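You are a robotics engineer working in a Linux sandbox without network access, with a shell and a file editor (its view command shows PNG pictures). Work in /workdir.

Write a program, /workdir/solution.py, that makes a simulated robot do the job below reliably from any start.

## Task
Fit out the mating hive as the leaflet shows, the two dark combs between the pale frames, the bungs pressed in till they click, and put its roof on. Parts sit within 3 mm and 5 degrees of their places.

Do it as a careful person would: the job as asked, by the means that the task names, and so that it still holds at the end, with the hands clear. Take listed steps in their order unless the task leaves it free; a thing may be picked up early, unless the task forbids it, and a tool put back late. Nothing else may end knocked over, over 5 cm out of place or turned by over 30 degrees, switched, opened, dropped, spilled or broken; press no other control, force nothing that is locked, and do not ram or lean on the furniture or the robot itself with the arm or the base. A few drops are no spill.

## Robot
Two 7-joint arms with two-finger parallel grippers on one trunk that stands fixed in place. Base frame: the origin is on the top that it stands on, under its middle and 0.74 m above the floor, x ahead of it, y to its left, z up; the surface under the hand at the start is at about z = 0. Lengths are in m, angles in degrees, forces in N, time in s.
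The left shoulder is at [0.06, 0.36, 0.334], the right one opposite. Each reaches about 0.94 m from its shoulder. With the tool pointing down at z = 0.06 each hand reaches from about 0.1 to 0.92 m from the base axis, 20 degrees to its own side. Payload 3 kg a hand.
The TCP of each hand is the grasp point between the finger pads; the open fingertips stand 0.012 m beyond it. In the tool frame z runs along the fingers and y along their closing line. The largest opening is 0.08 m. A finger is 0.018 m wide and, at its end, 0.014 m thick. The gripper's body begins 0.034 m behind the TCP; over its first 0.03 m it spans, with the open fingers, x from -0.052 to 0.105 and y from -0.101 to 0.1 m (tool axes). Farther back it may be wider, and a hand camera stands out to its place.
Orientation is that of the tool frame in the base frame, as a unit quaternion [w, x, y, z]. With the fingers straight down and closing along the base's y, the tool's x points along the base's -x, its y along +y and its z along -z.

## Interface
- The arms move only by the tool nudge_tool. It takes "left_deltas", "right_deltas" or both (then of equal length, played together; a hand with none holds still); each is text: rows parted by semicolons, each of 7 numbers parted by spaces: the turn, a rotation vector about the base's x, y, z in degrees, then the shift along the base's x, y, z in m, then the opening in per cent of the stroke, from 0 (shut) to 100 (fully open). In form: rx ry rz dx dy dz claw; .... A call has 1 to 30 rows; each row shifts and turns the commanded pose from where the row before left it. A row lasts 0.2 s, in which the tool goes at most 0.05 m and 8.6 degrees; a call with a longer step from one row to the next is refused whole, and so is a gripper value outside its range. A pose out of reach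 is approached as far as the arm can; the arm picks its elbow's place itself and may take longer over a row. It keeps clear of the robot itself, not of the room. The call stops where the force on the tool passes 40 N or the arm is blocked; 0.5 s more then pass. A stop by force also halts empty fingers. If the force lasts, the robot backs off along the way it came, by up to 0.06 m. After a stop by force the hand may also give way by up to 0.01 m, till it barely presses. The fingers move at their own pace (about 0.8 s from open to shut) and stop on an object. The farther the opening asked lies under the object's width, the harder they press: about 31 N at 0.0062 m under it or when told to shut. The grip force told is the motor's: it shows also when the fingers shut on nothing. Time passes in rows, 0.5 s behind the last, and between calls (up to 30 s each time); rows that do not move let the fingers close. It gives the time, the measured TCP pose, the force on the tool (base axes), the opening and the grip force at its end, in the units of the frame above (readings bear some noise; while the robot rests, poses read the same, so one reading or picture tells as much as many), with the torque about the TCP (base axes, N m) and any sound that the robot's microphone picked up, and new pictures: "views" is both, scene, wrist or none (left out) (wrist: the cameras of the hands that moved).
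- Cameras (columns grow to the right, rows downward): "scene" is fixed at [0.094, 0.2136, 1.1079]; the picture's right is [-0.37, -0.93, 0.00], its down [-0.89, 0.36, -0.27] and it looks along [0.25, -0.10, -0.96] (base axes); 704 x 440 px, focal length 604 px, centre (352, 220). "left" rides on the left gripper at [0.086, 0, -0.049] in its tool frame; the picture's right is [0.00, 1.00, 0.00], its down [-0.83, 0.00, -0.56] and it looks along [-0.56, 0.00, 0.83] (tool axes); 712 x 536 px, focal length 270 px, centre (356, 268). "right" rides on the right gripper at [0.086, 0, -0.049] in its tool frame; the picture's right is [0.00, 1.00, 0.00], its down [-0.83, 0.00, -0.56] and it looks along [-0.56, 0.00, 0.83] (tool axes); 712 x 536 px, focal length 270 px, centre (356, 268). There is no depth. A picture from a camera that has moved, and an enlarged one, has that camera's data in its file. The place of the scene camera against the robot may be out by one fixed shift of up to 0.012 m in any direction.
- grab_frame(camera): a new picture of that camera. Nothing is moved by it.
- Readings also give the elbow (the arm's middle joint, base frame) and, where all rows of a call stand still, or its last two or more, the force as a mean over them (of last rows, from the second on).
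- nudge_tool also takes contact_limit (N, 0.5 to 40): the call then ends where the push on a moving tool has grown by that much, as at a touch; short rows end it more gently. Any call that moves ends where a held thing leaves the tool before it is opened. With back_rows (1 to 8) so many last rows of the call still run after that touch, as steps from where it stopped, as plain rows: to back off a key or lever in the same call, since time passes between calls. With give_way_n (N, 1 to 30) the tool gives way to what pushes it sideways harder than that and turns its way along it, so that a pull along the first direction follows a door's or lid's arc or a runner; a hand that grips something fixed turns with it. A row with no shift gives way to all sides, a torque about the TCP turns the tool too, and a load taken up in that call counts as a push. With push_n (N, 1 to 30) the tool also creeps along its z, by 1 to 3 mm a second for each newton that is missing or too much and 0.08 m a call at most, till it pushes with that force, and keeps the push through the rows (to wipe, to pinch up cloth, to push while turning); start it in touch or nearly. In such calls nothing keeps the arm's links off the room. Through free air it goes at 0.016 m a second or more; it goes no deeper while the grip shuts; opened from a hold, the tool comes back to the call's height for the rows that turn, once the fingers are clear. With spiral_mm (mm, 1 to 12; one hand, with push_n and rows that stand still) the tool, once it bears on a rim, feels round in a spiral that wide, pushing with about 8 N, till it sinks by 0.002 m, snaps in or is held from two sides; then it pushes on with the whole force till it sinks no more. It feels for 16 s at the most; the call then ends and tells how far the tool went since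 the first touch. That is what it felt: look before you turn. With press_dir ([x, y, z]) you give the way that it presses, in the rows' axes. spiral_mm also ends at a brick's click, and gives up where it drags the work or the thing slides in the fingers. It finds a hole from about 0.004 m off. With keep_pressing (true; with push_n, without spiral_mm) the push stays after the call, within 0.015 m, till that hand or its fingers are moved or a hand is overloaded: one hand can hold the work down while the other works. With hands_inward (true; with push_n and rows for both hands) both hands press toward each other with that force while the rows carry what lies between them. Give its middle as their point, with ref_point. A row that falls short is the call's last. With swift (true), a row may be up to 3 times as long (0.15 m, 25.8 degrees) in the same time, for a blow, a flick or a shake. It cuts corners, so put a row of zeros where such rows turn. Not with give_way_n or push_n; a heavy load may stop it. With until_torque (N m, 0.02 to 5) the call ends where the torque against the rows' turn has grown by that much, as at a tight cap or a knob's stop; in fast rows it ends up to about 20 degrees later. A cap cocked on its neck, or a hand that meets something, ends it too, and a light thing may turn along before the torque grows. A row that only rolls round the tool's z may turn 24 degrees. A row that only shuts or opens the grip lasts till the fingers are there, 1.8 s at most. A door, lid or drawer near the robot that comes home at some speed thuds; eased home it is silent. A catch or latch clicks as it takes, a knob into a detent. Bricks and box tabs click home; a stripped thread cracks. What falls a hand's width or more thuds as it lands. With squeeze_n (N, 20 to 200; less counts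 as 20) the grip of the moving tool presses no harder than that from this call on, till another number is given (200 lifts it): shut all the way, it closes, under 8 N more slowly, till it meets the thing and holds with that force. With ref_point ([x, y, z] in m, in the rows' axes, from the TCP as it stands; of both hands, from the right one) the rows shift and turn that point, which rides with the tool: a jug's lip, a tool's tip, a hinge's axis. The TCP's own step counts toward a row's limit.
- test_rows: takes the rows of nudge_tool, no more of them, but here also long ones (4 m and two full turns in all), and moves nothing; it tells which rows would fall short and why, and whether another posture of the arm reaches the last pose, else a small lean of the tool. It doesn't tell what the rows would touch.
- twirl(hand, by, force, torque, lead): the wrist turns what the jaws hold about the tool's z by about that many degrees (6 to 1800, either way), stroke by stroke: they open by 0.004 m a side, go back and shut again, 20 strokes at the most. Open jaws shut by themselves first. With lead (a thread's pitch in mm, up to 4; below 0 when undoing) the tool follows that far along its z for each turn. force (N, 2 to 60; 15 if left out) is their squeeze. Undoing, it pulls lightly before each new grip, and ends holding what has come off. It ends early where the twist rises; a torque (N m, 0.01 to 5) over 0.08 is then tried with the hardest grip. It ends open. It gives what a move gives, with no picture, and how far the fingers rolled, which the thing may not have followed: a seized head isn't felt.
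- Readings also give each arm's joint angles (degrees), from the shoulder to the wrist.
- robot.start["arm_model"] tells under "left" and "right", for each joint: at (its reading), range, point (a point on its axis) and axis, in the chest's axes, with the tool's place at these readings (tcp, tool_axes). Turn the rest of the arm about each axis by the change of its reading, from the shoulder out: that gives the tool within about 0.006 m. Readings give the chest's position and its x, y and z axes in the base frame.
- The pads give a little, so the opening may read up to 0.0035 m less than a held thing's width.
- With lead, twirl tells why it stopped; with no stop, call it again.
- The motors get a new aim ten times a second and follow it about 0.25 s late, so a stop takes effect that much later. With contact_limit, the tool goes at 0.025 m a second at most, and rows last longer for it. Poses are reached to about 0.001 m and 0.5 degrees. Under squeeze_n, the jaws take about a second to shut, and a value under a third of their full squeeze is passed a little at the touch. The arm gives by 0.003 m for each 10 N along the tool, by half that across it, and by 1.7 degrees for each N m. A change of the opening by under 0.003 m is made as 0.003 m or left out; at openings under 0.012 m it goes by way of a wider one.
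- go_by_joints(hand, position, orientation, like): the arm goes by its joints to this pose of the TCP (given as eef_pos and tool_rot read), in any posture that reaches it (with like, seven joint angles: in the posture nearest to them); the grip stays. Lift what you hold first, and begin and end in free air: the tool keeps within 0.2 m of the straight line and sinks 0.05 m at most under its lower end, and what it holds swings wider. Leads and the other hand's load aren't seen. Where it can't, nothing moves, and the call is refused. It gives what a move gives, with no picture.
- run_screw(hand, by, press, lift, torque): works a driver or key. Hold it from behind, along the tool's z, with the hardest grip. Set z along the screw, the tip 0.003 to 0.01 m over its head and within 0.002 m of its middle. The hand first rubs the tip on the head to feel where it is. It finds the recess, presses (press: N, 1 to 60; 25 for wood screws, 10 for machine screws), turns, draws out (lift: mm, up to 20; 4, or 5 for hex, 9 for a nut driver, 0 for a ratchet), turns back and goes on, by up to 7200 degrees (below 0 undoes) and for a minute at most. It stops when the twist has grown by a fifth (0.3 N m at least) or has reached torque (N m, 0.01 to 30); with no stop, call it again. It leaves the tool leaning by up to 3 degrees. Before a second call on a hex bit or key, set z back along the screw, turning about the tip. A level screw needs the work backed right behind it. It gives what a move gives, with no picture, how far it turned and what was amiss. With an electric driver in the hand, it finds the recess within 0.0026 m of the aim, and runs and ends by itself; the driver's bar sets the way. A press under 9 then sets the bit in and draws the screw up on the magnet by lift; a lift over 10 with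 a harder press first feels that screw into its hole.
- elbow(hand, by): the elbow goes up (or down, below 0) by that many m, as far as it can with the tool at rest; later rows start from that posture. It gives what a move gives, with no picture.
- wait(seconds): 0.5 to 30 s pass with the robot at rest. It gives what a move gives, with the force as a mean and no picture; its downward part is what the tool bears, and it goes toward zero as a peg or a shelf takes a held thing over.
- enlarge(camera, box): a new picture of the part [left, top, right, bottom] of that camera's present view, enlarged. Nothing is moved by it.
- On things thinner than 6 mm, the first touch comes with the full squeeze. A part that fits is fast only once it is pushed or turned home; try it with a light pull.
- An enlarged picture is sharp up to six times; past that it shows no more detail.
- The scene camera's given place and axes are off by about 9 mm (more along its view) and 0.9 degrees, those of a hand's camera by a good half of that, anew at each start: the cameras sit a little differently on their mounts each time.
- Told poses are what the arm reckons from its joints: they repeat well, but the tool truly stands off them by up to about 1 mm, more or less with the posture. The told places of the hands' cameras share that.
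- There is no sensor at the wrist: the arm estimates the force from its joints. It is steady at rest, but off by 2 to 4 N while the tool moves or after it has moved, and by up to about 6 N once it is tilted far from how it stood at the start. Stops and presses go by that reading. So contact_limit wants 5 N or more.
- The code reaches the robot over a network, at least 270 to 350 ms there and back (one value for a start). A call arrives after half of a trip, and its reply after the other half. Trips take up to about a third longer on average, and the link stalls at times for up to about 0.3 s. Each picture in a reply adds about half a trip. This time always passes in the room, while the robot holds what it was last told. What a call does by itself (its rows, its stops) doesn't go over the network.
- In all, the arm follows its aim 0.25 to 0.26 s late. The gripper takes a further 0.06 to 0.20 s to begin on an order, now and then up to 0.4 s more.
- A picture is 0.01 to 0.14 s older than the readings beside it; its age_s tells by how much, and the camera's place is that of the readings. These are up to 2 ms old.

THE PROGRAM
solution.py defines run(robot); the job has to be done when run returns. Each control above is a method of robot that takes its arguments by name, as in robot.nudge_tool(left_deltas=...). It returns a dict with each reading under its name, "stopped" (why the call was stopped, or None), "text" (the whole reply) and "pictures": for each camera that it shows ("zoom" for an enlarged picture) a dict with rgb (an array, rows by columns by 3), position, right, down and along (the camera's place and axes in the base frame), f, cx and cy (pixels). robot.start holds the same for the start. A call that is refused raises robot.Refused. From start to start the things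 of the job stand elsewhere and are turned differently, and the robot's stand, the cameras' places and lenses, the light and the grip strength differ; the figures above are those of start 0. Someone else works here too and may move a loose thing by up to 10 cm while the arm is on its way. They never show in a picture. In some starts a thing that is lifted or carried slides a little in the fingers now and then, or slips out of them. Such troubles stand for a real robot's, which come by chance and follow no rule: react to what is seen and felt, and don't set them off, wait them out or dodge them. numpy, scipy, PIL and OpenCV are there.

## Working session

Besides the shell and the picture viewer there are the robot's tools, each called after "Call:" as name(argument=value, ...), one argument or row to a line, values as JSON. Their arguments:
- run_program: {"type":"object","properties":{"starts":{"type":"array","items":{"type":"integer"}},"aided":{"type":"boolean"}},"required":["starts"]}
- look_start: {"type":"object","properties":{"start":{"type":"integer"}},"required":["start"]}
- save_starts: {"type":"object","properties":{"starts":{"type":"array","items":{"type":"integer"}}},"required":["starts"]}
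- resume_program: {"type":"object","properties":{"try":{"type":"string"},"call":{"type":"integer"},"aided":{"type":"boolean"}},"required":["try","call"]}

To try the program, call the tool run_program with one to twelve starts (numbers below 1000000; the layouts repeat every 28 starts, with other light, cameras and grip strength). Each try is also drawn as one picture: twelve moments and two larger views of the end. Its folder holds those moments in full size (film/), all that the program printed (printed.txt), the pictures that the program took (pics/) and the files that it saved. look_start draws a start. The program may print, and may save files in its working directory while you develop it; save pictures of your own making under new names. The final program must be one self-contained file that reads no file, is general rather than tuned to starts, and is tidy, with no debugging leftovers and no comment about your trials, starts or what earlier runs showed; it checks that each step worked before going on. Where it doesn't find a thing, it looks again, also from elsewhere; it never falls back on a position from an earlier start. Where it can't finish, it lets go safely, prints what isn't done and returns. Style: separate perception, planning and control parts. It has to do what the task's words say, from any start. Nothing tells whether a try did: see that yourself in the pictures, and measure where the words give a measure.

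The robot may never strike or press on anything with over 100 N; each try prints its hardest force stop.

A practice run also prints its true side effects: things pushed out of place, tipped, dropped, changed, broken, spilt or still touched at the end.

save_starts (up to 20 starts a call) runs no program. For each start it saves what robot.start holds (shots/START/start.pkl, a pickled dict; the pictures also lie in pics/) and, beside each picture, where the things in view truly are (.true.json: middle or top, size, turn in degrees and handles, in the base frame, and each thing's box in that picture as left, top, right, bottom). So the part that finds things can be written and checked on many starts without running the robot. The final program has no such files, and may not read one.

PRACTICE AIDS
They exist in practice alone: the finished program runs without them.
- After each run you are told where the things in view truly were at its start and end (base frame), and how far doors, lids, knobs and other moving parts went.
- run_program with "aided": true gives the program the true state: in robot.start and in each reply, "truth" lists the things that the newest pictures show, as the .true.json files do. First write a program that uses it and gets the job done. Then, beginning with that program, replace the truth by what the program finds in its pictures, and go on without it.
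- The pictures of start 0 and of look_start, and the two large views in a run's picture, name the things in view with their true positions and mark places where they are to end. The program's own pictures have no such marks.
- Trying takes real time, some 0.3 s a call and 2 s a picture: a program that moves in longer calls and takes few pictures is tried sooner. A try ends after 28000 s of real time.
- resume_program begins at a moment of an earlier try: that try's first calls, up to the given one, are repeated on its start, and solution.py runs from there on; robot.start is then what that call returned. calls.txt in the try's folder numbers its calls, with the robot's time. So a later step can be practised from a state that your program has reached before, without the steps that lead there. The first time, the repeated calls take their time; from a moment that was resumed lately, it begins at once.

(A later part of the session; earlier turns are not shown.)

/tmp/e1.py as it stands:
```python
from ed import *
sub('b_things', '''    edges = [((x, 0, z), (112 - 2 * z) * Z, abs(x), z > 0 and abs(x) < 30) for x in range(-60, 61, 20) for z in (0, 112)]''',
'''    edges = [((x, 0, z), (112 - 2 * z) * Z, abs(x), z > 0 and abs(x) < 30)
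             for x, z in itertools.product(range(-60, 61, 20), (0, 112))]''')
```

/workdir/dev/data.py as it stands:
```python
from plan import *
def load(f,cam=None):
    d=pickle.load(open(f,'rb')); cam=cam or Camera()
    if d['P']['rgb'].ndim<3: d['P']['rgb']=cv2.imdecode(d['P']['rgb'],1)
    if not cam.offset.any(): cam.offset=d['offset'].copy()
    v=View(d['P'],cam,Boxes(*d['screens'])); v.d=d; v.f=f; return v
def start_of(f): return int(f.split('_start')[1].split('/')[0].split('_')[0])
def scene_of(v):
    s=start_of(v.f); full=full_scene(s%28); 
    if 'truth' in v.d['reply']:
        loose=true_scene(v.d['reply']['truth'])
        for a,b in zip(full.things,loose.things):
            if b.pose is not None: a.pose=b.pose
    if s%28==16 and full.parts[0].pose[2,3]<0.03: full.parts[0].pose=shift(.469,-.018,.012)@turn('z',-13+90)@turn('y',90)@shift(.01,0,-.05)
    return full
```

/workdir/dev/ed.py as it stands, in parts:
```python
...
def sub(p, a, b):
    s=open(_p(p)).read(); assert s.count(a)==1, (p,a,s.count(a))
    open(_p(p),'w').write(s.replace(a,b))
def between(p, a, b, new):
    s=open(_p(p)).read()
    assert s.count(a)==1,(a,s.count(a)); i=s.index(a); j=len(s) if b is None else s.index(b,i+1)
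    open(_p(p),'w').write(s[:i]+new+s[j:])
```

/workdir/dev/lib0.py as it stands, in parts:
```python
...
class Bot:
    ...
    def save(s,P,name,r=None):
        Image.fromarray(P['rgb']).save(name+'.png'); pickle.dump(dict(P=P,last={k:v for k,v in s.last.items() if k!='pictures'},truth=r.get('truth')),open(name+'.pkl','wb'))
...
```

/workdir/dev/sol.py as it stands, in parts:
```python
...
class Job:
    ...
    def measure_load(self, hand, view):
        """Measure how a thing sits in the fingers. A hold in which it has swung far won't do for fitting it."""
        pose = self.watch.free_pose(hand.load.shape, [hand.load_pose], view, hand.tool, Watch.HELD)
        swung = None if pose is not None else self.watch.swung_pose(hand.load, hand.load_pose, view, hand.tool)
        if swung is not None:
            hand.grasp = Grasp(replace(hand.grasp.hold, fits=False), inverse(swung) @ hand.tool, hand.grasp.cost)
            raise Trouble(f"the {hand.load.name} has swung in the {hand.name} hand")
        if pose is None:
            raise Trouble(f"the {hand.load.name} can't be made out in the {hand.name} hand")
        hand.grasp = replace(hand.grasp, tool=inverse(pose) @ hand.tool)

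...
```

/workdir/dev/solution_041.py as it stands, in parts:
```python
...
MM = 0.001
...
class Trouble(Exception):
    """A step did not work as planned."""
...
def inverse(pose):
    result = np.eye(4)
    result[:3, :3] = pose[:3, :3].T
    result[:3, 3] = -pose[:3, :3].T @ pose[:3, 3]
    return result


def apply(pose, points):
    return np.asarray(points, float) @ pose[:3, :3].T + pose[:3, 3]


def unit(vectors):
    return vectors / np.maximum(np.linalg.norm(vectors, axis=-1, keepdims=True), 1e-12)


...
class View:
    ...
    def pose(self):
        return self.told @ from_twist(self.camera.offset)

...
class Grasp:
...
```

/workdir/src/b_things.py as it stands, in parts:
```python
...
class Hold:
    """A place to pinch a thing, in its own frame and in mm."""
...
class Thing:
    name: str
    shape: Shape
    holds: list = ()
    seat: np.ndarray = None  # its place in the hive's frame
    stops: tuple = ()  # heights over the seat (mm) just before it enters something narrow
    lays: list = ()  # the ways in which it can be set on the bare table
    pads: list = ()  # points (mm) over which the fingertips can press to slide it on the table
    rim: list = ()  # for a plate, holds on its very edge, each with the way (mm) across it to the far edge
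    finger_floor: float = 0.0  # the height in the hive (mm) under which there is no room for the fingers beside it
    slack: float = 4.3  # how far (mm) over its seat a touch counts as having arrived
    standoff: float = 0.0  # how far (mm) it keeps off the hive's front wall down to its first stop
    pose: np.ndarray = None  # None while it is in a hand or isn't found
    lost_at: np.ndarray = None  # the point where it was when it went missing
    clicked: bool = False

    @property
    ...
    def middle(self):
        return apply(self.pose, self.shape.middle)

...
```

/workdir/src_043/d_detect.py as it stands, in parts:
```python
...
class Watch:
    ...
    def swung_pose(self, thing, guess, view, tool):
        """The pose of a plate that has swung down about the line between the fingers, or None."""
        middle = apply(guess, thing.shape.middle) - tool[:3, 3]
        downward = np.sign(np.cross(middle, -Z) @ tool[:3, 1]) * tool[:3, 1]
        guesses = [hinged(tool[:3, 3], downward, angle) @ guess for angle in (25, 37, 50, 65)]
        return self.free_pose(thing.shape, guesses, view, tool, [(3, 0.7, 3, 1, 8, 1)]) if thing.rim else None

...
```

```bash
cd /workdir && for s in 1051 1061; do echo == $s; sed -n '/INJECT/,$p' runs/043_start$s/log.txt | grep "LIES\|PLAN\|PRINT\|TRUE" | cut -c1-130 | tail -14; done; grep -n "EXCLUDER = \|def excluder" -A16 src/b_things.py | head -70
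```

```text
== 1051
PLAN fit excluder right cost 5.3 tilt 0  (-75, 0, 71) w6 MEET 7.9s
TRUE before c=[369. -69.  18.] tilt=106 z=[0.0, 0.036] depth 9 slope 56.0
TRUE after c=[357. -63.  18.] tilt=106 z=[0.0, 0.037] want [308. -63.  79.]
PRINT excluder: the right hand missed the excluder
LIES excluder #128 mid [369. -69.  18.] up [0.   0.96 0.27]
PLAN fit excluder right cost 5.9 tilt 0  (-75, 0, 86) w6 MEET 13.8s
PRINT excluder: the excluder is not where it was
LIES excluder #139 mid [357. -63.  19.] up [ 0.   -0.96  0.27]
PLAN fit excluder right cost 10.1 tilt 30  (-20, 0, 112) w6  9.7s
TRUE before c=[357. -63.  18.] tilt=106 z=[0.0, 0.037] depth 9 slope 54.0
TRUE after c=[348. -80.  44.] tilt=138 z=[0.0, 0.088] want [ 339. -111.   53.]
PRINT excluder: the excluder doesn't go in
PLAN fit excluder right cost 4.6 tilt 28 FROM HAND (-20, 0, 112) w6  0.0s
PRINT END True
== 1061
PRINT excluder: the excluder slipped out of the left hand
LIES excluder #45 mid [437. 295.  56.] up [-0. -0.  1.]
PLAN fit excluder left cost 7.0 tilt -15  (45, 0, 102) w6  1.0s
PRINT excluder: the excluder can't be made out in the left hand
PLAN fit excluder left cost 2.7 tilt 5 FROM HAND (45, 0, 102) w6  0.0s
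PRINT excluder: the excluder can't be made out in the left hand
PRINT excluder: there is no way to take the excluder to its seat
PLAN fit excluder left cost 7.7 tilt 15  (45, 0, 102) w6  0.9s
PRINT END True
257:EXCLUDER = Shape([("blue", -75, 75, -3, 3, 0, 112)], step=4).finish(IN_RACK, sides=True)
258-FEEDER = feeder_shape()
259-COMB = frame_shape("red", "comb")
260-FOUNDATION = frame_shape("white", "wax")
261-CROWN = crown_shape()
262-BUNG = bung_shape()
263-ROOF = roof_shape()
264-RACK = rack_shape()
265-LEAFLET = leaflet_shape()
266-
267-
268-PALM = Boxes.of([(-23, 23, -103, 103, -60, -34), (-33, 33, -105, 105, -125, -60), (-54, 0, -20, 20, -85, -40),
269-                 (72, 114, -16, 16, -80, -36), (30, 90, -8, 8, -100, -60), (-47, 47, -47, 47, -200, -100)])
270-
271-
272-@lru_cache(64)
273-def finger_boxes(opening):
--
362:def excluder():
363-    holds = [Hold((x, 0, 102), Y, 6, depth, 14, (10 - depth) / 8 + abs(x) / 20, True)
364-             for x in (0, -20, 20, -45, 45) for depth in (10, 6)]
365-    holds += [Hold((x, 0, z), Y, 6, 6, 14, 1) for x, z in itertools.product((-65, 0, 65), (10, 56, 102))]
366-    pads = [(x, 0, z) for x, z in itertools.product((0, -40, 40), (56, 30, 82))]
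367-    edges = [((x, 0, z), (112 - 2 * z) * Z, abs(x), z > 0 and abs(x) < 30)
368-             for x, z in itertools.product(range(-60, 61, 20), (0, 112))]
369-    edges += [((x, 0, z), -2 * x * X, abs(z - 56), False) for x in (-75, 75) for z in range(11, 102, 15)]
370-    rim = [(Hold(point, Y, 6, depth, 72, off_centre / 25 + (15 - depth) / 3, fits, (0, 15, -15, 30, -30)), across)
371-           for point, across, off_centre, fits in edges for depth in (15, 9)]
372-    return Thing("excluder", EXCLUDER, holds, seat_at(0, GROOVE, 12), (131,), pads=pads, rim=rim)
373-
374-
375-def feeder():
376-    holds = [Hold((0, 0, 100), X, 12, depth, 20, (15 - depth) / 8, True) for depth in (15, 11)]
377-    holds += [Hold((x, 0, 100), Y, 63, depth, 16, 1 + abs(x) / 30 + (17 - depth) / 5)
378-              for x in (0, -30, 30) for depth in (17, 6)]
```

```bash
cd /workdir && ls runs/043_start1059/film runs/043_start1059/pics | head -60; cat dev/ov.py | head -30; grep -n "^#5[0-8] " -A3 runs/043_start1059/log.txt | grep "fit\|best" | cut -c1-160
```

```text
runs/043_start1059/film:
00_0s.png
01_11s.png
02_22s.png
03_41s.png
04_78s.png
05_92s.png
06_103s.png
07_118s.png
08_156s.png
09_187s.png
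10_210s.png
11_236s.png

runs/043_start1059/pics:
000_left.json
000_left.png
000_right.json
000_right.png
000_scene.json
000_scene.png
002_left.json
002_left.png
005_right.json
005_right.png
009_left.json
009_left.png
011_left.json
011_left.png
014_left.json
014_left.png
017_left.json
017_left.png
021_right.json
021_right.png
023_right.json
023_right.png
026_right.json
026_right.png
029_right.json
029_right.png
035_left.json
035_left.png
037_left.json
037_left.png
053_right.json
053_right.png
056_right.json
056_right.png
058_right.json
058_right.png
061_right.json
061_right.png
065_right.json
065_right.png
067_right.json
067_right.png
076_right.json
076_right.png
079_right.json
# usage: ov.py RUN n1 n2 ... -> /tmp/m.jpg with the last fit(s) of each view drawn
from data import *
import sol
def fits_of(f):
    out=[]
    if os.path.exists(f):
        with open(f,'rb') as h:
            while True:
                try: out.append(pickle.load(h))
                except EOFError: break
    return out
if __name__=='__main__':
    run=sys.argv[1]; ims=[]
    for n in sys.argv[2:]:
        f=f'/workdir/runs/{run}/v{int(n):03d}'; v=load(f+'.pkl'); last={x[0]:x for x in fits_of(f+'.fits')}
        im=overlay(v,[(getattr(sol,k),x[2]) for k,x in last.items()],sc=1.0); cv2.putText(im,n,(5,20),0,.7,(0,255,255),2); ims.append(im)
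    grid(ims,2 if len(ims)<5 else 3,'/tmp/m.jpg',w=1400 if len(ims)>1 else None)
89-    fit EXCLUDER s=3 sup=0.95 n=204 d=[ 0.13 -0.17  0.13] r=[ 0.09 -0.01  0.07] -> [409.3 -96.8  11.8] [79.5   6.58 88.54]
101-    fit EXCLUDER s=2 sup=0.82 n=122 d=[ 5.19 -1.53  0.58] r=[-0.84 -3.21 -0.18] -> [ 319.3 -240.7  163.3] [ -0.59  -3.22 179.62]
102-    fit HIVE s=1.5 sup=0.22 n=504 d=[-1.67  0.51  0.46] r=[ 0.   -0.02  0.  ] -> [ 322.9 -199.8    0.4] [ 0.   -0.02 -0.08]
103-    fit HIVE s=6 sup=0.39 n=505 d=[-6.69  1.88  0.11] r=[-0.   -0.01  6.68] -> [ 317.9 -198.4    0.1] [-0.   -0.01  6.6 ]
```

```bash
cd /workdir && python3 -c "
from PIL import Image
import glob
fs=['runs/043_start1059/film/07_118s.png','runs/043_start1059/film/08_156s.png','runs/043_start1059/film/09_187s.png']+sorted(glob.glob('runs/043_start1059/pics/05[68]_right.png'))+['runs/043_start1059/pics/061_right.png']
ims=[Image.open(f).convert('RGB').resize((600,420)) for f in fs]
m=Image.new('RGB',(1800,840))
for i,im in enumerate(ims): m.paste(im,((i%3)*600,(i//3)*420))
m.save('/tmp/m.jpg',quality=85)
"; sed -n '50,62p' runs/043_start1059/calls.txt | cut -c1-100
```

```text
50 151.9 s nudge_tool
51 152.4 s grab_frame
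52 156.1 s nudge_tool
53 160.4 s nudge_tool
54 162.1 s nudge_tool
55 163.9 s nudge_tool
56 165.2 s nudge_tool
57 169.0 s go_by_joints
58 169.5 s grab_frame
59 175.9 s go_by_joints
60 176.3 s grab_frame
61 177.8 s nudge_tool
62 179.1 s nudge_tool
```

View /tmp/m.jpg

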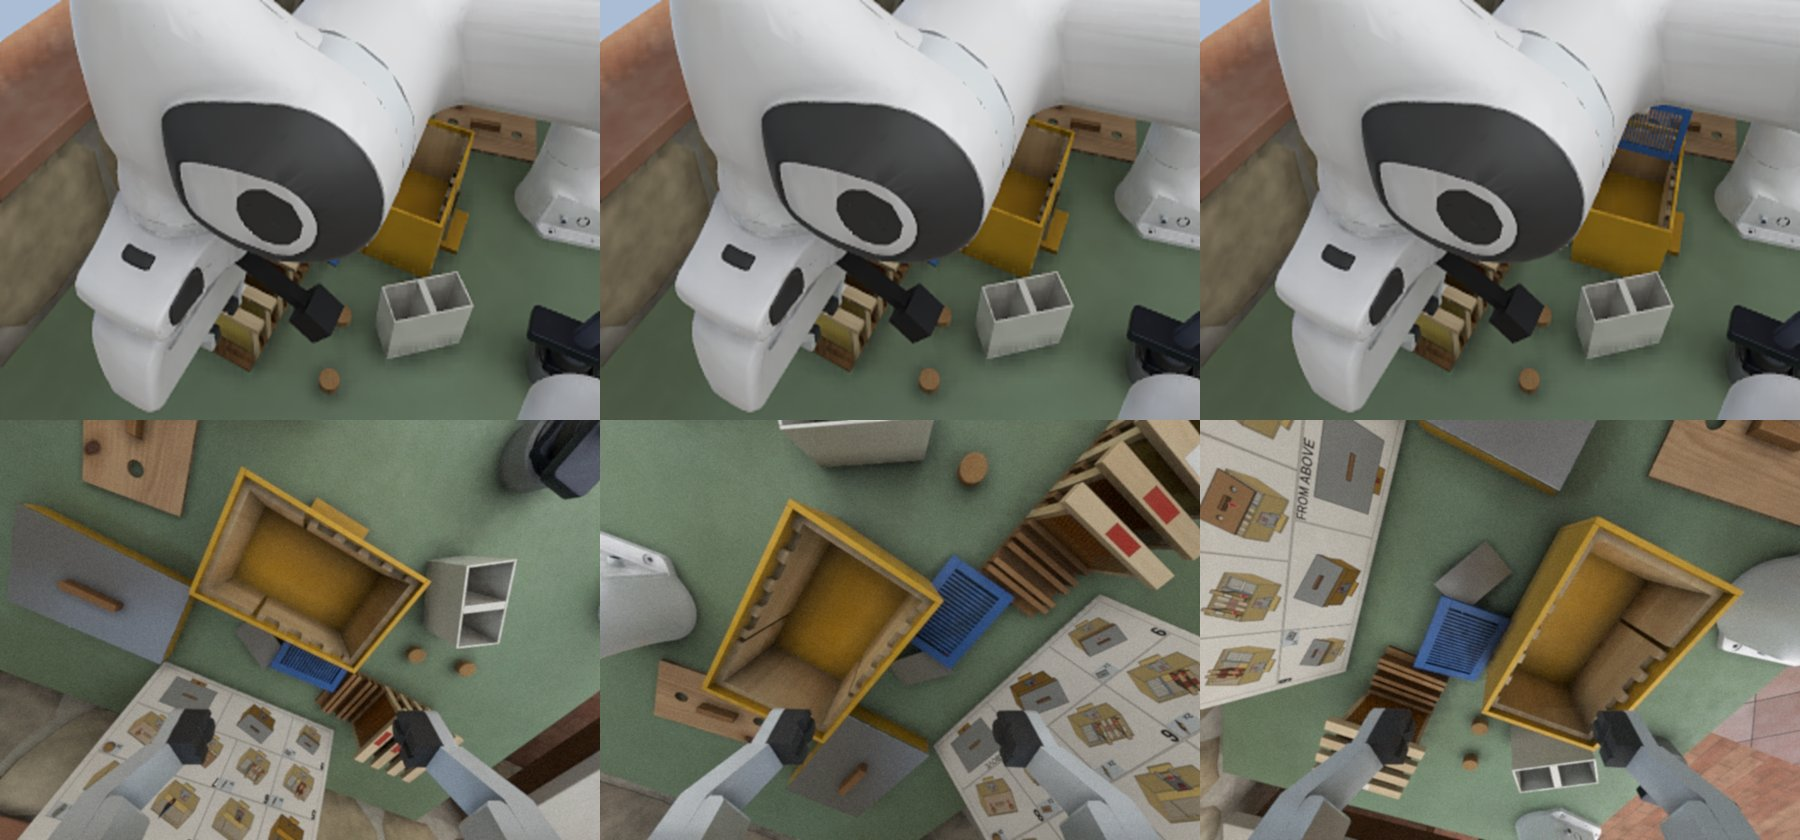

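```bash
cd /workdir && cat src/g_control.py && grep -n "def " src/f_planner.py
```

```text
# =====================================================================================
# Control
# =====================================================================================

class Link:
    """The robot's interface and its latest reply."""

    def __init__(self, robot):
        self.robot, self.reply = robot, robot.start
        self.clicks = 0

    def call(self, control, **arguments):
        try:
            reply = getattr(self.robot, control)(**arguments)
        except self.robot.Refused as refusal:
            raise OutOfReach(f"{control} was refused: {refusal}") from None
        self.clicks += any(sound in str(reply.get("heard")) for sound in ("click", "snap"))
        self.reply = {**self.reply, **reply}
        return self.reply


class Hand:
    """One arm with its gripper and camera."""

    STROKE = 0.08

    def __init__(self, link, name):
        self.link, self.name = link, name
        self.arm = Arm(link.reply["arm_model"][name], np.array(link.reply["chest position"]))
        self.side = np.sign(self.arm.shoulder[1])
        self.camera, self.mount = Camera(), inverse(self.tool) @ camera_pose(link.reply["pictures"][name])
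        self.aim, self.opening = self.tool, self.STROKE
        self.load = self.grasp = self.origin = None  # what it holds, how, and where that lay
        self.stroke = None  # the straight way that the tool is on

    def _reading(self, name):
        return np.array(self.link.reply[f"{self.name}_{name}"])

    @property
    def tool(self):
        pose = shift(*self._reading("eef_pos"))
        pose[:3, :3] = Rotation.from_quat(np.roll(self._reading("tool_rot"), -1)).as_matrix()
        return pose

    @property
    def joints(self):
        return self._reading("joint angles")

    @property
    def width(self):
        return float(self._reading("grip_width"))

    @property
    def force(self):
        return self._reading("force")

    @property
    def body(self):
        """The hand and what it holds, in the tool frame."""
        held = [self.load.shape.boxes.at(inverse(self.grasp.tool))] if self.load else []
        return Boxes.join([hand_boxes(self.width)] + held)

    @property
    def load_pose(self):
        return self.tool @ inverse(self.grasp.tool)

    @property
    def holds_on(self):
        return self.width > MM and abs(self.width - self.grasp.hold.width * MM + MM) < 4 * MM

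    def go(self, posture, tool=None):
        """Go to a posture by the joints; in two halves if the robot finds no way for the whole."""
        try:
            self._go(posture, tool)
        except OutOfReach:
            self._go((self.joints + posture) / 2)
            self._go(posture, tool)

    def _go(self, posture, tool=None):
        tool = self.arm.tool(posture) if tool is None else tool
        reply = self.link.call("go_by_joints", hand=self.name, position=tool[:3, 3].tolist(), like=posture.tolist(),
                               orientation=np.roll(Rotation.from_matrix(tool[:3, :3]).as_quat(), 1).tolist())
        arrived = not reply["stopped"] and gap(tool, self.tool)[0] < 0.01
        self.aim = tool if arrived else self.tool
        self.check_load()
        if not arrived:
            raise Trouble(f"the {self.name} arm didn't arrive: {reply['stopped']}")

    def play(self, poses, **options):
        """Move through poses, one a row. Returns why it stopped early, or None."""
        for first in range(0, len(poses), 30):
            way = [self.aim] + poses[first:first + 30]
            rows = [(*rotation_between(a, b), *(b - a)[:3, 3], 100 * self.opening / self.STROKE)
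                    for a, b in zip(way, way[1:])]
            text = "; ".join(" ".join(f"{value:.6f}" for value in row) for row in rows)
            reply = self.link.call("nudge_tool", **{f"{self.name}_deltas": text}, views="none", **options)
            self.aim = way[-1]
            if reply["stopped"] or "out of reach" in reply["text"]:
                fine = [pose for a, b in zip(way, way[1:]) for pose in line(a, b, step=0.25 * MM)]
                self.aim = min(fine, key=lambda pose: np.linalg.norm((pose - self.tool)[:3, 3]))
            self.check_load()
            if reply["stopped"] and "blocked" not in reply["stopped"]:
                return reply["stopped"]
            if reply["stopped"] or "out of reach" in reply["text"]:
                raise OutOfReach(f"the {self.name} hand can't reach its aim")
        return None

    def move(self, pose, step=0.03):
        """Move straight through free air."""
        reason = self.play(line(self.aim, pose, step, angle=6.0))
        if reason:
            raise Trouble(f"the {self.name} hand was stopped: {reason}")
        if gap(self.aim, self.tool)[0] > 1.5 * MM:
            self.aim = self.tool

    def feel(self, poses, force=6.0, step=0.004):
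        """Move slowly through poses. Returns whether a touch ended the move."""
        way = [self.aim] + poses
        reason = self.play([pose for a, b in zip(way, way[1:]) for pose in line(a, b, step, 2.0)], contact_limit=force)
        return reason is not None

    def rub(self, poses, depth, press):
        """Feel down by up to a depth, press on a little, and go through poses at that height. Returns if it did."""
        if not self.feel([raised(self.aim, -depth)], 5.0, 0.7 * MM):
            return False
        pressed = raised(self.aim, -press)
        way = line(self.aim, pressed, 0.6 * MM) + [raised(pose, (pressed - pose)[2, 3]) for pose in poses]
        return not self.play(way + [raised(way[-1], press + MM)], contact_limit=22.0)

    def spiral(self, width, force):
        """Press down and feel round until the load sinks into a hole."""
        self.play([self.aim], push_n=force, spiral_mm=width / MM, press_dir=[0, 0, -1])
        self.aim = self.tool

    def trimmed(self, pose):
        """The aim that brings the tool to a pose, given how far it now lags its aim."""
        aim = pose.copy()
        aim[:3, :3] = self.aim[:3, :3] @ self.tool[:3, :3].T @ pose[:3, :3]
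        return shift(*(self.aim - self.tool)[:3, 3]) @ aim

    def set_opening(self, opening):
        self.opening = float(np.clip(opening, 0.0, self.STROKE))
        self.play([self.aim])

    def grip(self, thing, grasp):
        self.set_opening(0.0)
        self.grasp = grasp
        if not self.holds_on or self.width > (grasp.hold.width + 1.8) * MM:
            self.set_opening(grasp.opening)
            raise Trouble(f"the {self.name} hand missed the {thing.name}")
        self.load, self.origin, thing.pose = thing, thing.pose, None

    def let_go(self, spare=None):
        self.load = None
        self.set_opening(self.grasp.opening if spare is None else self.grasp.hold.width * MM + spare)

    def check_load(self):
        if self.load and not self.holds_on:
            thing = self.load
            thing.lost_at = apply(self.load_pose, thing.shape.middle)
            self.let_go()
            raise Slip(f"the {thing.name} slipped out of the {self.name} hand")

    def look(self, other):
        """A picture by this hand's camera."""
        picture = self.link.call("grab_frame", camera=self.name)["pictures"][self.name]
        return View(picture, self.camera, self._screens(other))

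    def _screens(self, other):
        """The parts of the robot that can be in this camera's way."""
        own = Boxes.join([finger_boxes(self.width).grown(MM), Boxes.of([(-33, 26, -105, 105, -125, -34)])])
        centres = np.vstack([self.arm.spheres(self.joints)[Arm.TRUNK], other.arm.spheres(other.joints)])
        radii = np.r_[Arm.RADII[Arm.TRUNK], Arm.RADII]
        links = Boxes(centres, np.tile(np.eye(3), (len(radii), 1, 1)), np.outer(radii, np.ones(3)))
        return Boxes.join([own.at(self.tool), links, hand_boxes(other.width).at(other.tool), Scene.POST, Scene.FEET])


9:    def opening(self):
23:    def contact(self):
27:    def entry(self):
63:    def fitter(self):
68:    def difficulty(self):
72:    def outset(self):
77:def tool_down(position, yaw, tilt=0.0):
82:def tool_for_view(mount, target, yaw, pitch, distance):
88:def fingertip_reach(tilt):
93:def grasps(holds, pose, ground=Scene.TABLE):
108:def scoops(plate, obstacles):
127:def landing(thing, pad, attitude, opening):
140:def blindness(thing, grasp, hand):
145:def release_height(part, grasp):
151:def sphere_gap(boxes, centres, radii):
156:def carrying_cost(arm, pits, start, ends):
164:def shortest_path(lengths_from, passable):
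187:    def __init__(self, scene, hands):
193:    def other(self, hand):
198:    def gaps(self, hand, postures, body, obstacles, rest, meeting=False):
212:    def stroke(self, hand, way, opening, obstacles, toll=None, partner=None):
243:    def rest(self, hand, work=None):
252:    def posture(self, hand, tools):
263:    def viewpoint(self, hand, target, yaws, pitches, distances):
268:    def toll(self, hand, load, posture):
272:    def leg_gaps(self, hand, start, end, obstacles):
285:    def vias(self, hand, ends):
301:    def route(self, hand, goal):
306:        def room(one, two):
309:        def passable(one, two):
313:        def lengths_from(one):
330:    def lifts(self, way, least_rise):
335:    def ways_to_seat(self, part, grasp, seat):
351:    def easiest(self, hand, ways, opening, obstacles, toll=None):
360:    def pick(self, hand, thing, grasp):
374:    def pick_by_scoop(self, hand, thing, grasp):
384:    def way_off(self, hand):
390:        def room(option):
397:    def openers(self, thing, final=True):
403:    def scoopers(self, part):
408:    def with_picks(self, thing, plans):
414:    def with_place(self, thing, plan, targets):
430:    def complete(self, thing, plans, targets):
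439:    def to_seat(self, part):
456:    def takers(self, part):
469:    def with_hand_overs(self, part, plans, least_gap):
483:    def meeting_poses(self, part, plan):
501:    def meeting(self, part, plan):
524:    def next_move(self, part):
539:    def detours(self, part, difficulty):
549:    def ways_out(self, part):
556:    def clearings(self, part, way):
559:            def helps(spot):
565:    def neighbours(self, part):
572:    def outreach(self, point):
576:    def remoteness(self, point):
580:    def glide_test(self, part):
586:        def clear(poses):
592:    def free_motions(self, part, longest):
604:    def motions_to_picks(self, part, plans, limit):
620:    def slide(self, part, limit):
631:    def draw_out(self, part):
637:        def crowding(motion):
647:    def presses(self, part):
661:    def press_and_slide(self, part, presses, motion):
676:    def free_spots(self, thing, lay, hand, near):
691:    def relay(self, moved, limit, helps=None):
709:    def putting_back(self, hand):
```

```bash
cd /workdir && sed -n '1,20p;86,126p;356,470p;705,720p' src/f_planner.py; sed -n '/def swung_pose/,/^$/p;/HELD/p' src/d_detect.py; cat dev/scoop.py; cat /tmp/sc.txt
```

```text
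@dataclass
class Grasp:
    hold: Hold
    tool: np.ndarray  # the tool's pose in the thing's frame
    cost: float
    scoop: list = ()  # the tool's poses in the base frame that first tilt the thing into the jaws, if it takes that

    @property
    def opening(self):
        return (self.hold.width + self.hold.spare) * MM


@dataclass
class Stroke:
    """A way of the tool, in straight legs, between a thing and free air."""
    way: list  # the tool's poses from the contact to the entry
    path: np.ndarray  # the postures along it
    rest: np.ndarray  # the other arm's posture meanwhile
    cost: float
    toll: float  # the share of the cost that is for carrying a load to the entry


def fingertip_reach(tilt):
    """How far the lowest corner of tilted fingers lies under the TCP."""
    return (12 * np.cos(np.radians(tilt)) + 9 * np.sin(np.radians(abs(tilt)))) * MM


def grasps(holds, pose, ground=Scene.TABLE):
    """The ways to pinch a thing from above, where the closing line isn't too steep, as deep as the ground allows."""
    for hold in holds:
        closing, point = pose[:3, :3] @ hold.axis, apply(pose, np.array(hold.point) * MM)
        down = unit(closing[2] * closing - Z)
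        fingers = Boxes.join([finger_boxes((hold.width + hold.spare) * MM), finger_boxes(hold.width * MM)])
        for flip, tilt in itertools.product(hold.flips, hold.tilts) if abs(closing[2]) < 0.75 else ():
            tool = shift(*point - fingertip_reach(tilt) * down) @ from_axes(flip * closing, down) @ turn("y", tilt)
            lack = 0.7 * MM - fingers.at(shift(*hold.depth * MM * down) @ tool).clearance(ground, 0.7 * MM)
            depth = hold.depth * MM - lack / -down[2]
            if depth > MM:
                yield Grasp(hold, inverse(pose) @ shift(*depth * down) @ tool,
                            hold.cost + (tilt / 22) ** 2 + (tilt < 0) * 0.3)


def scoops(plate, obstacles):
    """Grasps for a plate with air under its rim: one finger gets under it and tilts the plate about its far edge.

    The finger presses inward as it rises, so that the plate's edge can't slide off it.
    """
    up = plate.pose[:3, 1] * np.sign(plate.pose[2, 1])
    for (hold, across), slope in itertools.product(plate.rim, (46, 54, 62, 69)):
        edge, inward = apply(plate.pose, np.array(hold.point) * MM) - 3 * MM * up, plate.pose[:3, :3] @ unit(across)
        tilting = partial(hinged, edge + np.linalg.norm(across) * MM * inward, np.cross(up, inward))
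        angle = slope + np.degrees(np.arctan2(inward[2], up[2]))
        tilted = tilting(angle)
        offsets = [apply(tilting(share * (angle - 4) - 1.5), edge + (4 * (share > 0) + 8 * share) * MM * inward)
                   - apply(tilted, edge - hold.spare / 2 * MM * up) for share in np.linspace(0, 1, 9)]
        for grasp in grasps([hold], tilted @ plate.pose):
            way = [shift(*offset) @ tilted @ plate.pose @ grasp.tool for offset in offsets]
            if hand_boxes(grasp.opening).at(way[0]).clearance(obstacles) > 0:
                yield replace(grasp, cost=grasp.cost + ((slope - 46) / 14) ** 2, scoop=way)


            if stroke and (best is None or stroke.cost + penalty < best.cost):
                best = replace(stroke, cost=stroke.cost + penalty)
        return best

    def pick(self, hand, thing, grasp):
        """The stroke to a grasp: the fingers come from above or, under an overhang, along themselves."""
        if grasp.scoop:
            return self.pick_by_scoop(hand, thing, grasp)
        contact, own = thing.pose @ grasp.tool, thing.shape.screens.at(thing.pose)
        shut, obstacles = finger_boxes((grasp.hold.width + 2) * MM).at(contact), self.scene.obstacles([thing])
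        if shut.clearance(Boxes.join([own, obstacles])) < 0 or PALM.at(contact).clearance(thing.boxes) < 3 * MM:
            return None
        for back in (unit(Z - contact[2, 1] * contact[:3, 1]), -contact[:3, 2]):
            way = [contact, shift(*0.045 * back) @ contact]
            if hand_boxes(grasp.opening).along(line(*way, step=0.009)).clearance(own) > 0:
                return self.easiest(hand, self.lifts(way, 0.075), grasp.opening, obstacles)
        return None

    def pick_by_scoop(self, hand, thing, grasp):
        """The stroke to where a scoop begins, if the arm can go on through the scoop and lift the thing."""
        way = [grasp.scoop[0], grasp.scoop[0] @ shift(z=-0.045)]
        if hand_boxes(grasp.opening).along(line(*way, step=0.009)).clearance(thing.boxes) < 0.5 * MM:
            return None
        way.append(raised(way[-1], 0.1))
        whole = [raised(grasp.scoop[-1], 0.08), *grasp.scoop[:0:-1], *way]
        stroke = self.stroke(hand, whole, grasp.opening, self.scene.obstacles([thing]))
        return stroke and replace(stroke, way=way)

    def way_off(self, hand):
        """The stroke that takes a new load away: the way back, or up or aslant if that would brush against a thing."""
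        way, obstacles = hand.stroke.way, self.scene.obstacles(table=False)
        rise, starts = (way[-1] - way[0])[2, 3], [raised(way[0], 0.02)]
        starts += [shift(*0.018 * turn("z", angle)[:3, 0]) @ starts[0] for angle in range(0, 360, 45)]

        def room(option):
            poses = [pose for a, b in zip(option, option[1:]) for pose in line(a, b, step=0.01)]
            return hand.body.along(poses[:9]).clearance(obstacles, 0.014) + 3 * MM * (option is way)

        options = [way] + [[way[0], start, raised(start, rise - 0.02)] for start in starts]
        return replace(hand.stroke, way=max(options, key=room))

    def openers(self, thing, final=True):
        """Transfers that so far have only a hand and a grasp."""
        ground = Scene.TABLE if thing.shape.is_at_rest(thing.pose) else self.scene.solids([thing])
        return [Transfer(hand, grasp, grasp.cost + blindness(thing, grasp, hand), final)
                for grasp in grasps(thing.holds, thing.pose, ground) for hand in self.hands]

    def scoopers(self, part):
        """Transfers that so far have only a hand and a grasp that begins with a scoop."""
        options = sorted(scoops(part, self.scene.obstacles()), key=lambda grasp: grasp.cost)[:80]
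        return [Transfer(hand, grasp, grasp.cost) for grasp in options for hand in self.hands]

    def with_picks(self, thing, plans):
        """Those of some transfers whose hands can take the thing, the easiest first."""
        strokes = [(plan, self.pick(plan.hand, thing, plan.grasp)) for plan in plans]
        return sorted((replace(plan, pick=stroke, cost=plan.cost + stroke.cost) for plan, stroke in strokes if stroke),
                      key=lambda plan: plan.cost)

    def with_place(self, thing, plan, targets):
        """A transfer led on to the easiest of some targets, or None."""
        obstacles, toll, options = self.scene.obstacles([thing]), self.toll(plan.hand, thing, plan.outset), []
        for target in targets:
            contact = target @ plan.grasp.tool
            lack = max(MM - finger_boxes(plan.grasp.opening).at(contact).corners()[:, 2].min(), 0)
            if contact[2, 2] < (-0.6 if plan.final else 0.1) and lack < 0.012:
                target, contact = raised(target, lack), raised(contact, lack)
                ways = self.ways_to_seat(thing, plan.grasp, target) if plan.final else self.lifts([contact], 0.1)
                load = thing.shape.boxes.at(inverse(plan.grasp.tool))
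                ways = [(penalty, way) for penalty, way in ways if load.at(way[-1]).clearance(obstacles) > 5 * MM
                        and (len(way) < 4 or load.along(line(*way[-2:])).clearance(obstacles) > 5 * MM)]
                place = self.easiest(plan.hand, ways, (plan.grasp.hold.width + 1) * MM, obstacles, toll)
                options += [replace(plan, place=place, target=target, cost=plan.cost + place.cost)] if place else []
        return min(options, key=lambda option: option.cost, default=None)

    def complete(self, thing, plans, targets):
        """The best of some transfers, given easiest first, that can go on to one of the targets, or None."""
        best = None
        for plan in plans:
            if best and plan.cost + 1.5 > best.cost:
                break
            best = min(filter(None, (best, self.with_place(thing, plan, targets))), key=lambda p: p.cost, default=None)
        return best

    def to_seat(self, part):
        """The easiest way to bring a part from where it is, maybe in a hand, to its seat, or None."""
        held = [Transfer(hand, hand.grasp, 0.0) for hand in self.hands if hand.load is part]
        plans = held or self.openers(part) or self.scoopers(part)
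        fitting = [plan for plan in plans if plan.grasp.hold.fits and (part.seat @ plan.grasp.tool)[2, 2] < -0.6]
        direct = self.complete(part, fitting if held else self.with_picks(part, fitting), self.scene.seats(part))
        if direct or part.upright:
            return direct
        plans = self.with_hand_overs(part, plans, (2 if held else 8) * MM)
        for plan in (plans if held else self.with_picks(part, plans))[:6]:
            meeting = self.meeting(part, plan)
            if meeting:
                return replace(plan, meeting=meeting)
        return None

    # ----- a part that lies on its side, as the gate does, is lifted by one hand and taken over by the other

    def takers(self, part):
        """The easiest transfers by which each hand can seat a part that it has been given."""
        if part not in self.endings:
            seats, self.endings[part] = self.scene.seats(part), []
            fitting = [grasp for grasp in grasps(part.holds, seats[0]) if grasp.hold.fits and grasp.cost < 3.8]
            for hand in self.hands:
                plans = [Transfer(hand, grasp, grasp.cost + blindness(part, grasp, hand)) for grasp in fitting]
                ends = filter(None, (self.with_place(part, plan, seats[:1]) for plan in plans))
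                for end, seat in itertools.product(sorted(ends, key=lambda end: end.cost)[:48 // len(seats)], seats):
                    grasp = replace(end.grasp, tool=inverse(seat) @ seats[0] @ end.grasp.tool)
                    self.endings[part].append(replace(end, grasp=grasp, target=seat))
        return self.endings[part]

    def with_hand_overs(self, part, plans, least_gap):
        """Those of some transfers that leave room for the other hand to take the part and go on to the seat."""
                            return plan
                        tries -= 3
        return None

    def putting_back(self, hand):
        """A way to set a held thing down: where it lay, on a free spot, or at worst as it hangs from the fingers."""
        thing, plan = hand.load, Transfer(hand, hand.grasp, 0.0, final=False)
        hanging = tool_down(hand.tool[:3, 3], 0) @ inverse(hand.grasp.tool)
        hanging = raised(hanging, -thing.shape.boxes.at(hanging).corners()[:, 2].min())
        spots = (pair for lay in [*thing.lays, hanging]
                 for pair in self.free_spots(thing, lay, hand, hanging[:3, 3])[:12])
        for targets in itertools.chain([[hand.origin]] * (hand.origin is not None), spots):
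            result = self.with_place(thing, plan, targets)
            if result:
                return result
        raise DeadEnd(f"there is no way to put the {thing.name} back")
    HELD = ((2, 0.5, 2, 0.6, 3, 0.6), (8, 0.7, 8, 1, 12, 1), (14, 1.5, 14, 3, 16, 3))
    def swung_pose(self, thing, guess, view, tool):
        """The pose of a plate that has swung down about the line between the fingers, or None."""
        middle = apply(guess, thing.shape.middle) - tool[:3, 3]
        downward = np.sign(np.cross(middle, -Z) @ tool[:3, 1]) * tool[:3, 1]
        guesses = [hinged(tool[:3, 3], downward, angle) @ guess for angle in (25, 37, 50, 65)]
        return self.free_pose(thing.shape, guesses, view, tool, [(3, 0.7, 3, 1, 8, 1)]) if thing.rim else None

from case import *
def one(a):
    j,part=case(a); part.pose=part.shape.right_way_up(part.pose); t0=time.time(); P=j.planner
    ps=P.scoopers(part); picks=P.with_picks(part,ps); t1=time.time(); plan=P.to_seat(part)
    return f"{a} n={len(ps)} picks={len(picks)} -> {plan and tell(part,plan)} {plan and (plan.grasp.hold.depth, round(np.degrees(np.arccos(abs(plan.grasp.scoop[0][2,1])))))} {t1-t0:.0f} {time.time()-t1:.0f}s"
if __name__=='__main__':
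    from multiprocessing import Pool
    for r in Pool(2).imap(one,sys.argv[1:]): print(r,flush=True)
040/1045:47 040/1046:47 040/1047:45 040/1050:45 040/1051:47 040/1052:45 031/1008:107 031/1026:147 042/1047:45 042/1050:45 042/1051:47 042/1052:45
```

```bash
cd /workdir && sed -n '/^#59 /,$p' runs/043_start1059/log.txt | grep "EXCLUDER\|TOUCH" | cut -c1-150 | head -30; echo; sed -n '/^#139 /,$p' runs/043_start1051/log.txt | grep "EXCLUDER\|TOUCH\|HIVE" | cut -c1-150 | sed -n '5,22p'; grep -n "GROOVE" src/b_things.py | head
```

```text
    fit EXCLUDER s=2 sup=0.95 n=120 d=[ 1.48  0.06 -1.25] r=[ 0.14 -1.38 -0.08] -> [ 293.2 -243.3  161.7] [  -0.     -1.44 -173.55]
    fit EXCLUDER s=2 sup=0.95 n=120 d=[ 1.14  0.2  -0.83] r=[ 0.12 -0.87  0.01] -> [ 294.2 -244.   142.2] [   0.54   -0.73 -173.06]
#64 t=182.4 nudge r n=12 {'contact_limit': 8.0} p=[ 311.9 -240.7  248.1] F=[ 0.5 -0.4  4.1] M=[ 0.02 -0.12 -0.08] w=5.3 stopped in row 8 (right hand):
    fit EXCLUDER s=2 sup=0.95 n=120 d=[-0.11  0.82 -0.16] r=[ 0.2  -0.13 -0.02] -> [ 295.3 -244.   143.3] [   0.45   -0.04 -173.43]
#67 t=186.8 nudge r n=12 {'contact_limit': 8.0} p=[ 311.7 -240.9  247.8] F=[0.2 0.5 1. ] M=[ 0.08 -0.14  0.04] w=5.3 stopped in row 8 (right hand): TO
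    fit EXCLUDER s=2 sup=0.93 n=118 d=[-0.28 -0.11 -0.59] r=[ 0.12 -0.1   0.15] -> [ 295.3 -243.2  143.1] [   0.01    0.01 -173.41]
#70 t=191.5 nudge r n=12 {'contact_limit': 8.0} p=[ 310.8 -241.8  247.6] F=[-0.7 -1.   0.7] M=[ 0.11 -0.13  0.05] w=5.3 stopped in row 8 (right hand):
    fit EXCLUDER s=2 sup=0.95 n=120 d=[-0.25  0.48  0.16] r=[ 0.14  0.13 -0.16] -> [ 294.8 -244.9  142.9] [   0.35   -0.1  -172.99]
#73 t=196.2 nudge r n=12 {'contact_limit': 8.0} p=[ 310.8 -240.1  247.5] F=[0.5 0.  2.4] M=[ 0.01 -0.07  0.07] w=5.3 stopped in row 8 (right hand): TO
    fit EXCLUDER s=2 sup=0.96 n=118 d=[ 0.21 -0.42 -0.06] r=[ 0.01 -0.11 -0.06] -> [ 295.7 -242.   142.7] [   0.18    0.38 -173.51]
#76 t=200.8 nudge r n=12 {'contact_limit': 8.0} p=[ 309.5 -241.4  247.8] F=[-0.5  1.5  2.9] M=[-0.03 -0.21  0.12] w=5.3 stopped in row 8 (right hand):
    fit EXCLUDER s=2 sup=0.93 n=118 d=[-0.43  0.53 -0.06] r=[0.1  0.08 0.19] -> [ 293.9 -243.5  143.3] [   0.03    0.02 -173.45]
#79 t=205.6 nudge r n=13 {'contact_limit': 8.0} p=[ 311.6 -241.5  247.8] F=[-0.4  1.6  2.5] M=[-0.15 -0.2   0.05] w=5.3 stopped in row 9 (right hand):
    fit EXCLUDER s=2 sup=0.96 n=118 d=[-0.24 -0.06  0.09] r=[0.02 0.05 0.02] -> [ 296.1 -243.1  143.1] [   0.05    0.07 -173.42]
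#82 t=210.5 nudge r n=13 {'contact_limit': 8.0} p=[ 310.8 -243.   247.9] F=[0.3 0.1 0.9] M=[-0.04 -0.19  0.13] w=5.3 stopped in row 8 (right hand): TO
    fit EXCLUDER s=2 sup=0.96 n=118 d=[0.06 0.08 0.01] r=[ 0.1   0.04 -0.06] -> [ 295.3 -245.1  143.6] [   0.14    0.1  -172.91]
#85 t=215.1 nudge r n=13 {'contact_limit': 8.0} p=[ 310.5 -239.7  247.7] F=[ 0.2 -0.2  2.7] M=[ 0.11 -0.27 -0.05] w=5.3 stopped in row 9 (right hand):
    fit EXCLUDER s=2 sup=0.94 n=118 d=[-0.19  0.21 -0.11] r=[-0.04  0.07 -0.  ] -> [ 295.2 -242.   142.9] [   0.12    0.28 -173.49]
#89 t=227.5 nudge r n=28 {'contact_limit': 8.0} p=[ 308.6 -241.   124.9] F=[ 1.2 -1.1  2.4] M=[0.19 0.11 0.05] w=5.3 stopped in row 28 (right hand): T
    fit EXCLUDER s=1.5 sup=0.97 n=78 d=[-0.13  0.29  0.08] r=[-0.22  0.02  0.04] -> [ 293.3 -243.4   11.8] [  -0.11    0.08 -173.33]
    fit EXCLUDER s=1.5 sup=0.97 n=78 d=[ 0.23 -0.03  0.4 ] r=[ 0.02 -0.01  0.07] -> [ 294.7 -243.7   12.7] [   0.12    0.07 -173.34]

    fit EXCLUDER s=2 sup=0.88 n=58 d=[5.62 0.04 1.48] r=[ 0.04 -2.31 -0.54] -> [ 270.7 -291.4  164.4] [ -0.01  -2.02 179.68]
    fit HIVE s=1.5 sup=0.28 n=384 d=[-1.02  0.51  0.16] r=[-0.   -0.01 -0.09] -> [ 274.3 -249.5    0.2] [-0.   -0.01 -0.14]
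    fit HIVE s=6 sup=0.95 n=427 d=[ -6.35 -16.95   0.13] r=[-0.01 -0.02 -3.81] -> [ 268.9 -267.     0.2] [-0.01 -0.02 -3.87]
    fit EXCLUDER s=2 sup=0.90 n=58 d=[-0.64 -0.03  0.29] r=[-0.02  0.25  0.38] -> [ 265.8 -309.8  143.4] [  0.29  -0.12 176.37]
    fit HIVE s=1.5 sup=0.96 n=389 d=[0.2  0.18 0.25] r=[-0.01 -0.03  0.05] -> [ 269.1 -266.8    0.4] [-0.01 -0.04 -3.82]
#156 t=505.4 nudge r n=12 {'contact_limit': 8.0} p=[ 287.  -309.7  250.1] F=[0.1 1.4 2.9] M=[-0.24 -0.2   0.06] w=5.3 stopped in row 8 (right hand): T
    fit EXCLUDER s=2 sup=0.90 n=58 d=[-0.35  0.04  0.09] r=[ 0.01  0.06 -0.07] -> [ 266.8 -307.8  143.5] [ -0.19   0.29 175.83]
    fit HIVE s=1.5 sup=0.92 n=388 d=[0.22 0.04 0.14] r=[ 0.   -0.03  0.01] -> [ 269.2 -267.     0.3] [-0.   -0.05 -3.86]
#160 t=513.3 nudge r n=28 {'contact_limit': 8.0} p=[ 286.8 -309.8  209.6] F=[-0.6  0.7  2.3] M=[-0.29 -0.17 -0.02] w=5.3 stopped in row 9 (right hand)
    fit EXCLUDER s=2 sup=0.91 n=58 d=[-0.2  -0.33  0.14] r=[-0.03 -0.02 -0.06] -> [ 266.4 -308.7  144.2] [ -0.2   -0.09 176.24]
    fit HIVE s=1.5 sup=0.95 n=387 d=[ 1.2  -0.03  0.13] r=[ 0.   -0.02  0.32] -> [ 270.1 -267.1    0.3] [-0.01 -0.03 -3.54]
#164 t=522.8 nudge r n=28 {'contact_limit': 8.0} p=[ 287.3 -311.   203.7] F=[-0.3  1.9  1.3] M=[-0.31 -0.22  0.04] w=5.3 stopped in row 10 (right hand
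    fit EXCLUDER s=2 sup=0.98 n=58 d=[ 1.13  0.52 -0.02] r=[ 0.05 -0.4   0.1 ] -> [ 266.8 -310.2  143.9] [  0.2   -0.37 176.31]
    fit HIVE s=1.5 sup=0.96 n=387 d=[ 2.15 -0.45  0.19] r=[ 0.   -0.01  0.64] -> [ 271.  -267.6    0.3] [-0.   -0.03 -3.22]
#168 t=532.4 nudge r n=28 {'contact_limit': 8.0} p=[ 288.4 -310.1  199.2] F=[-0.1  0.5  2.4] M=[-0.2  -0.12 -0.05] w=5.3 stopped in row 12 (right hand
    fit EXCLUDER s=2 sup=0.89 n=56 d=[-0.98 -0.39 -0.01] r=[-0.03  0.31 -0.1 ] -> [ 269.1 -309.   143.3] [  0.01   0.54 176.78]
    fit HIVE s=1.5 sup=0.96 n=388 d=[ 3.38 -0.8   0.16] r=[-0.01 -0.02  0.88] -> [ 272.3 -268.     0.3] [-0.01 -0.04 -2.98]
#172 t=541.7 nudge r n=28 {'contact_limit': 8.0} p=[ 289.4 -310.8  204.8] F=[0.9 1.1 2. ] M=[-0.31 -0.15 -0.02] w=5.3 stopped in row 10 (right hand): 
172:GROOVE = -42
181:    blocks += both_sides("liner", 68, 76, -121, GROOVE - 3.5, 12, 125, axis=0)
182:    blocks += both_sides("liner", 68, 76, GROOVE + 3.5, 121, 12, 114, axis=0)
183:    starts = [GROOVE + 3.5] + [y + 11 for y in NOTCHES]
372:    return Thing("excluder", EXCLUDER, holds, seat_at(0, GROOVE, 12), (131,), pads=pads, rim=rim)
```

```bash
cd /workdir && cat > /tmp/e.py <<'EOF'
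from ed import *
sub('b_things', '''    edges = [((x, 0, z), (112 - 2 * z) * Z, abs(x), z > 0 and abs(x) < 30)
             for x, z in itertools.product(range(-60, 61, 20), (0, 112))]
    edges += [((x, 0, z), -2 * x * X, abs(z - 56), False) for x in (-75, 75) for z in range(11, 102, 15)]
    rim = [(Hold(point, Y, 6, depth, 72, off_centre / 25 + (15 - depth) / 3, fits, (0, 15, -15, 30, -30)), across)
           for point, across, off_centre, fits in edges for depth in (15, 9)]
''', '''    rim = [Hold((x, 0, z), Y, 6, depth, 72, abs(x) / 25 + (15 - depth) / 3, z > 0 and abs(x) < 30,
                (0, 15, -15, 30, -30)) for x, z, depth in itertools.product(range(-60, 61, 20), (0, 112), (15, 9))]
''')
sub('b_things', "# for a plate, holds on its very edge, each with the way (mm) across it to the far edge", "# for a plate, holds on its very top and bottom edge")
between('d_detect', "    def swung_pose(self", "    def ", "    def ") if False else None
s=open('/workdir/src/d_detect.py').read()
i=s.index("    def swung_pose("); j=s.index("    def ", i+10)
open('/workdir/src/d_detect.py','w').write(s[:i]+s[j:])
sub('h_job', '''        """Measure how a thing sits in the fingers. A hold in which it has swung far won't do for fitting it."""
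''', '')
sub('h_job', '''        swung = None if pose is not None else self.watch.swung_pose(hand.load, hand.load_pose, view, hand.tool)
        if swung is not None:
            hand.grasp = Grasp(replace(hand.grasp.hold, fits=False), inverse(swung) @ hand.tool, hand.grasp.cost)
            raise Trouble(f"the {hand.load.name} has swung in the {hand.name} hand")
''', '')
sub('f_planner', '''    for (hold, across), slope in itertools.product(plate.rim, (46, 54, 62, 69)):
        edge, inward = apply(plate.pose, np.array(hold.point) * MM) - 3 * MM * up, plate.pose[:3, :3] @ unit(across)
        tilting = partial(hinged, edge + np.linalg.norm(across) * MM * inward, np.cross(up, inward))
''', '''    for hold, slope in itertools.product(plate.rim, (46, 54, 62, 69)):
        edge = apply(plate.pose, np.array(hold.point) * MM) - 3 * MM * up
        across = 2 * (plate.shape.middle[2] - hold.point[2] * MM) * plate.pose[:3, 2]
        inward = unit(across)
        tilting = partial(hinged, edge + across, np.cross(up, inward))
''')
EOF
cp /tmp/e.py dev/e1.py && dev/py e1.py; sed -n '/def grip/,/^$/p' src/g_control.py; grep -n "middle" src/b_things.py | head -5; diff <(cat dev/solution_041.py) <(cat src/*.py) | wc -l
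```

```text
    def grip(self, thing, grasp):
        self.set_opening(0.0)
        self.grasp = grasp
        if not self.holds_on or self.width > (grasp.hold.width + 1.8) * MM:
            self.set_opening(grasp.opening)
            raise Trouble(f"the {self.name} hand missed the {thing.name}")
        self.load, self.origin, thing.pose = thing, thing.pose, None

4:# Every shape is drawn in mm as it stands in the finished hive: origin under its middle,
29:    """One way in which a shape lies on the table, with coloured points that then show and one at its middle."""
64:        self.middle = np.mean(self.extent, axis=0)
116:            rows += [(self.middle + (one + two) * (half + max(4 * MM, 0.06 * half.max())) + along * axes[k], one, two)
123:        top = (normals @ up > 0.5) & ~self.screens.hide(self.middle + 100 * up, points + MM * normals)
92
```

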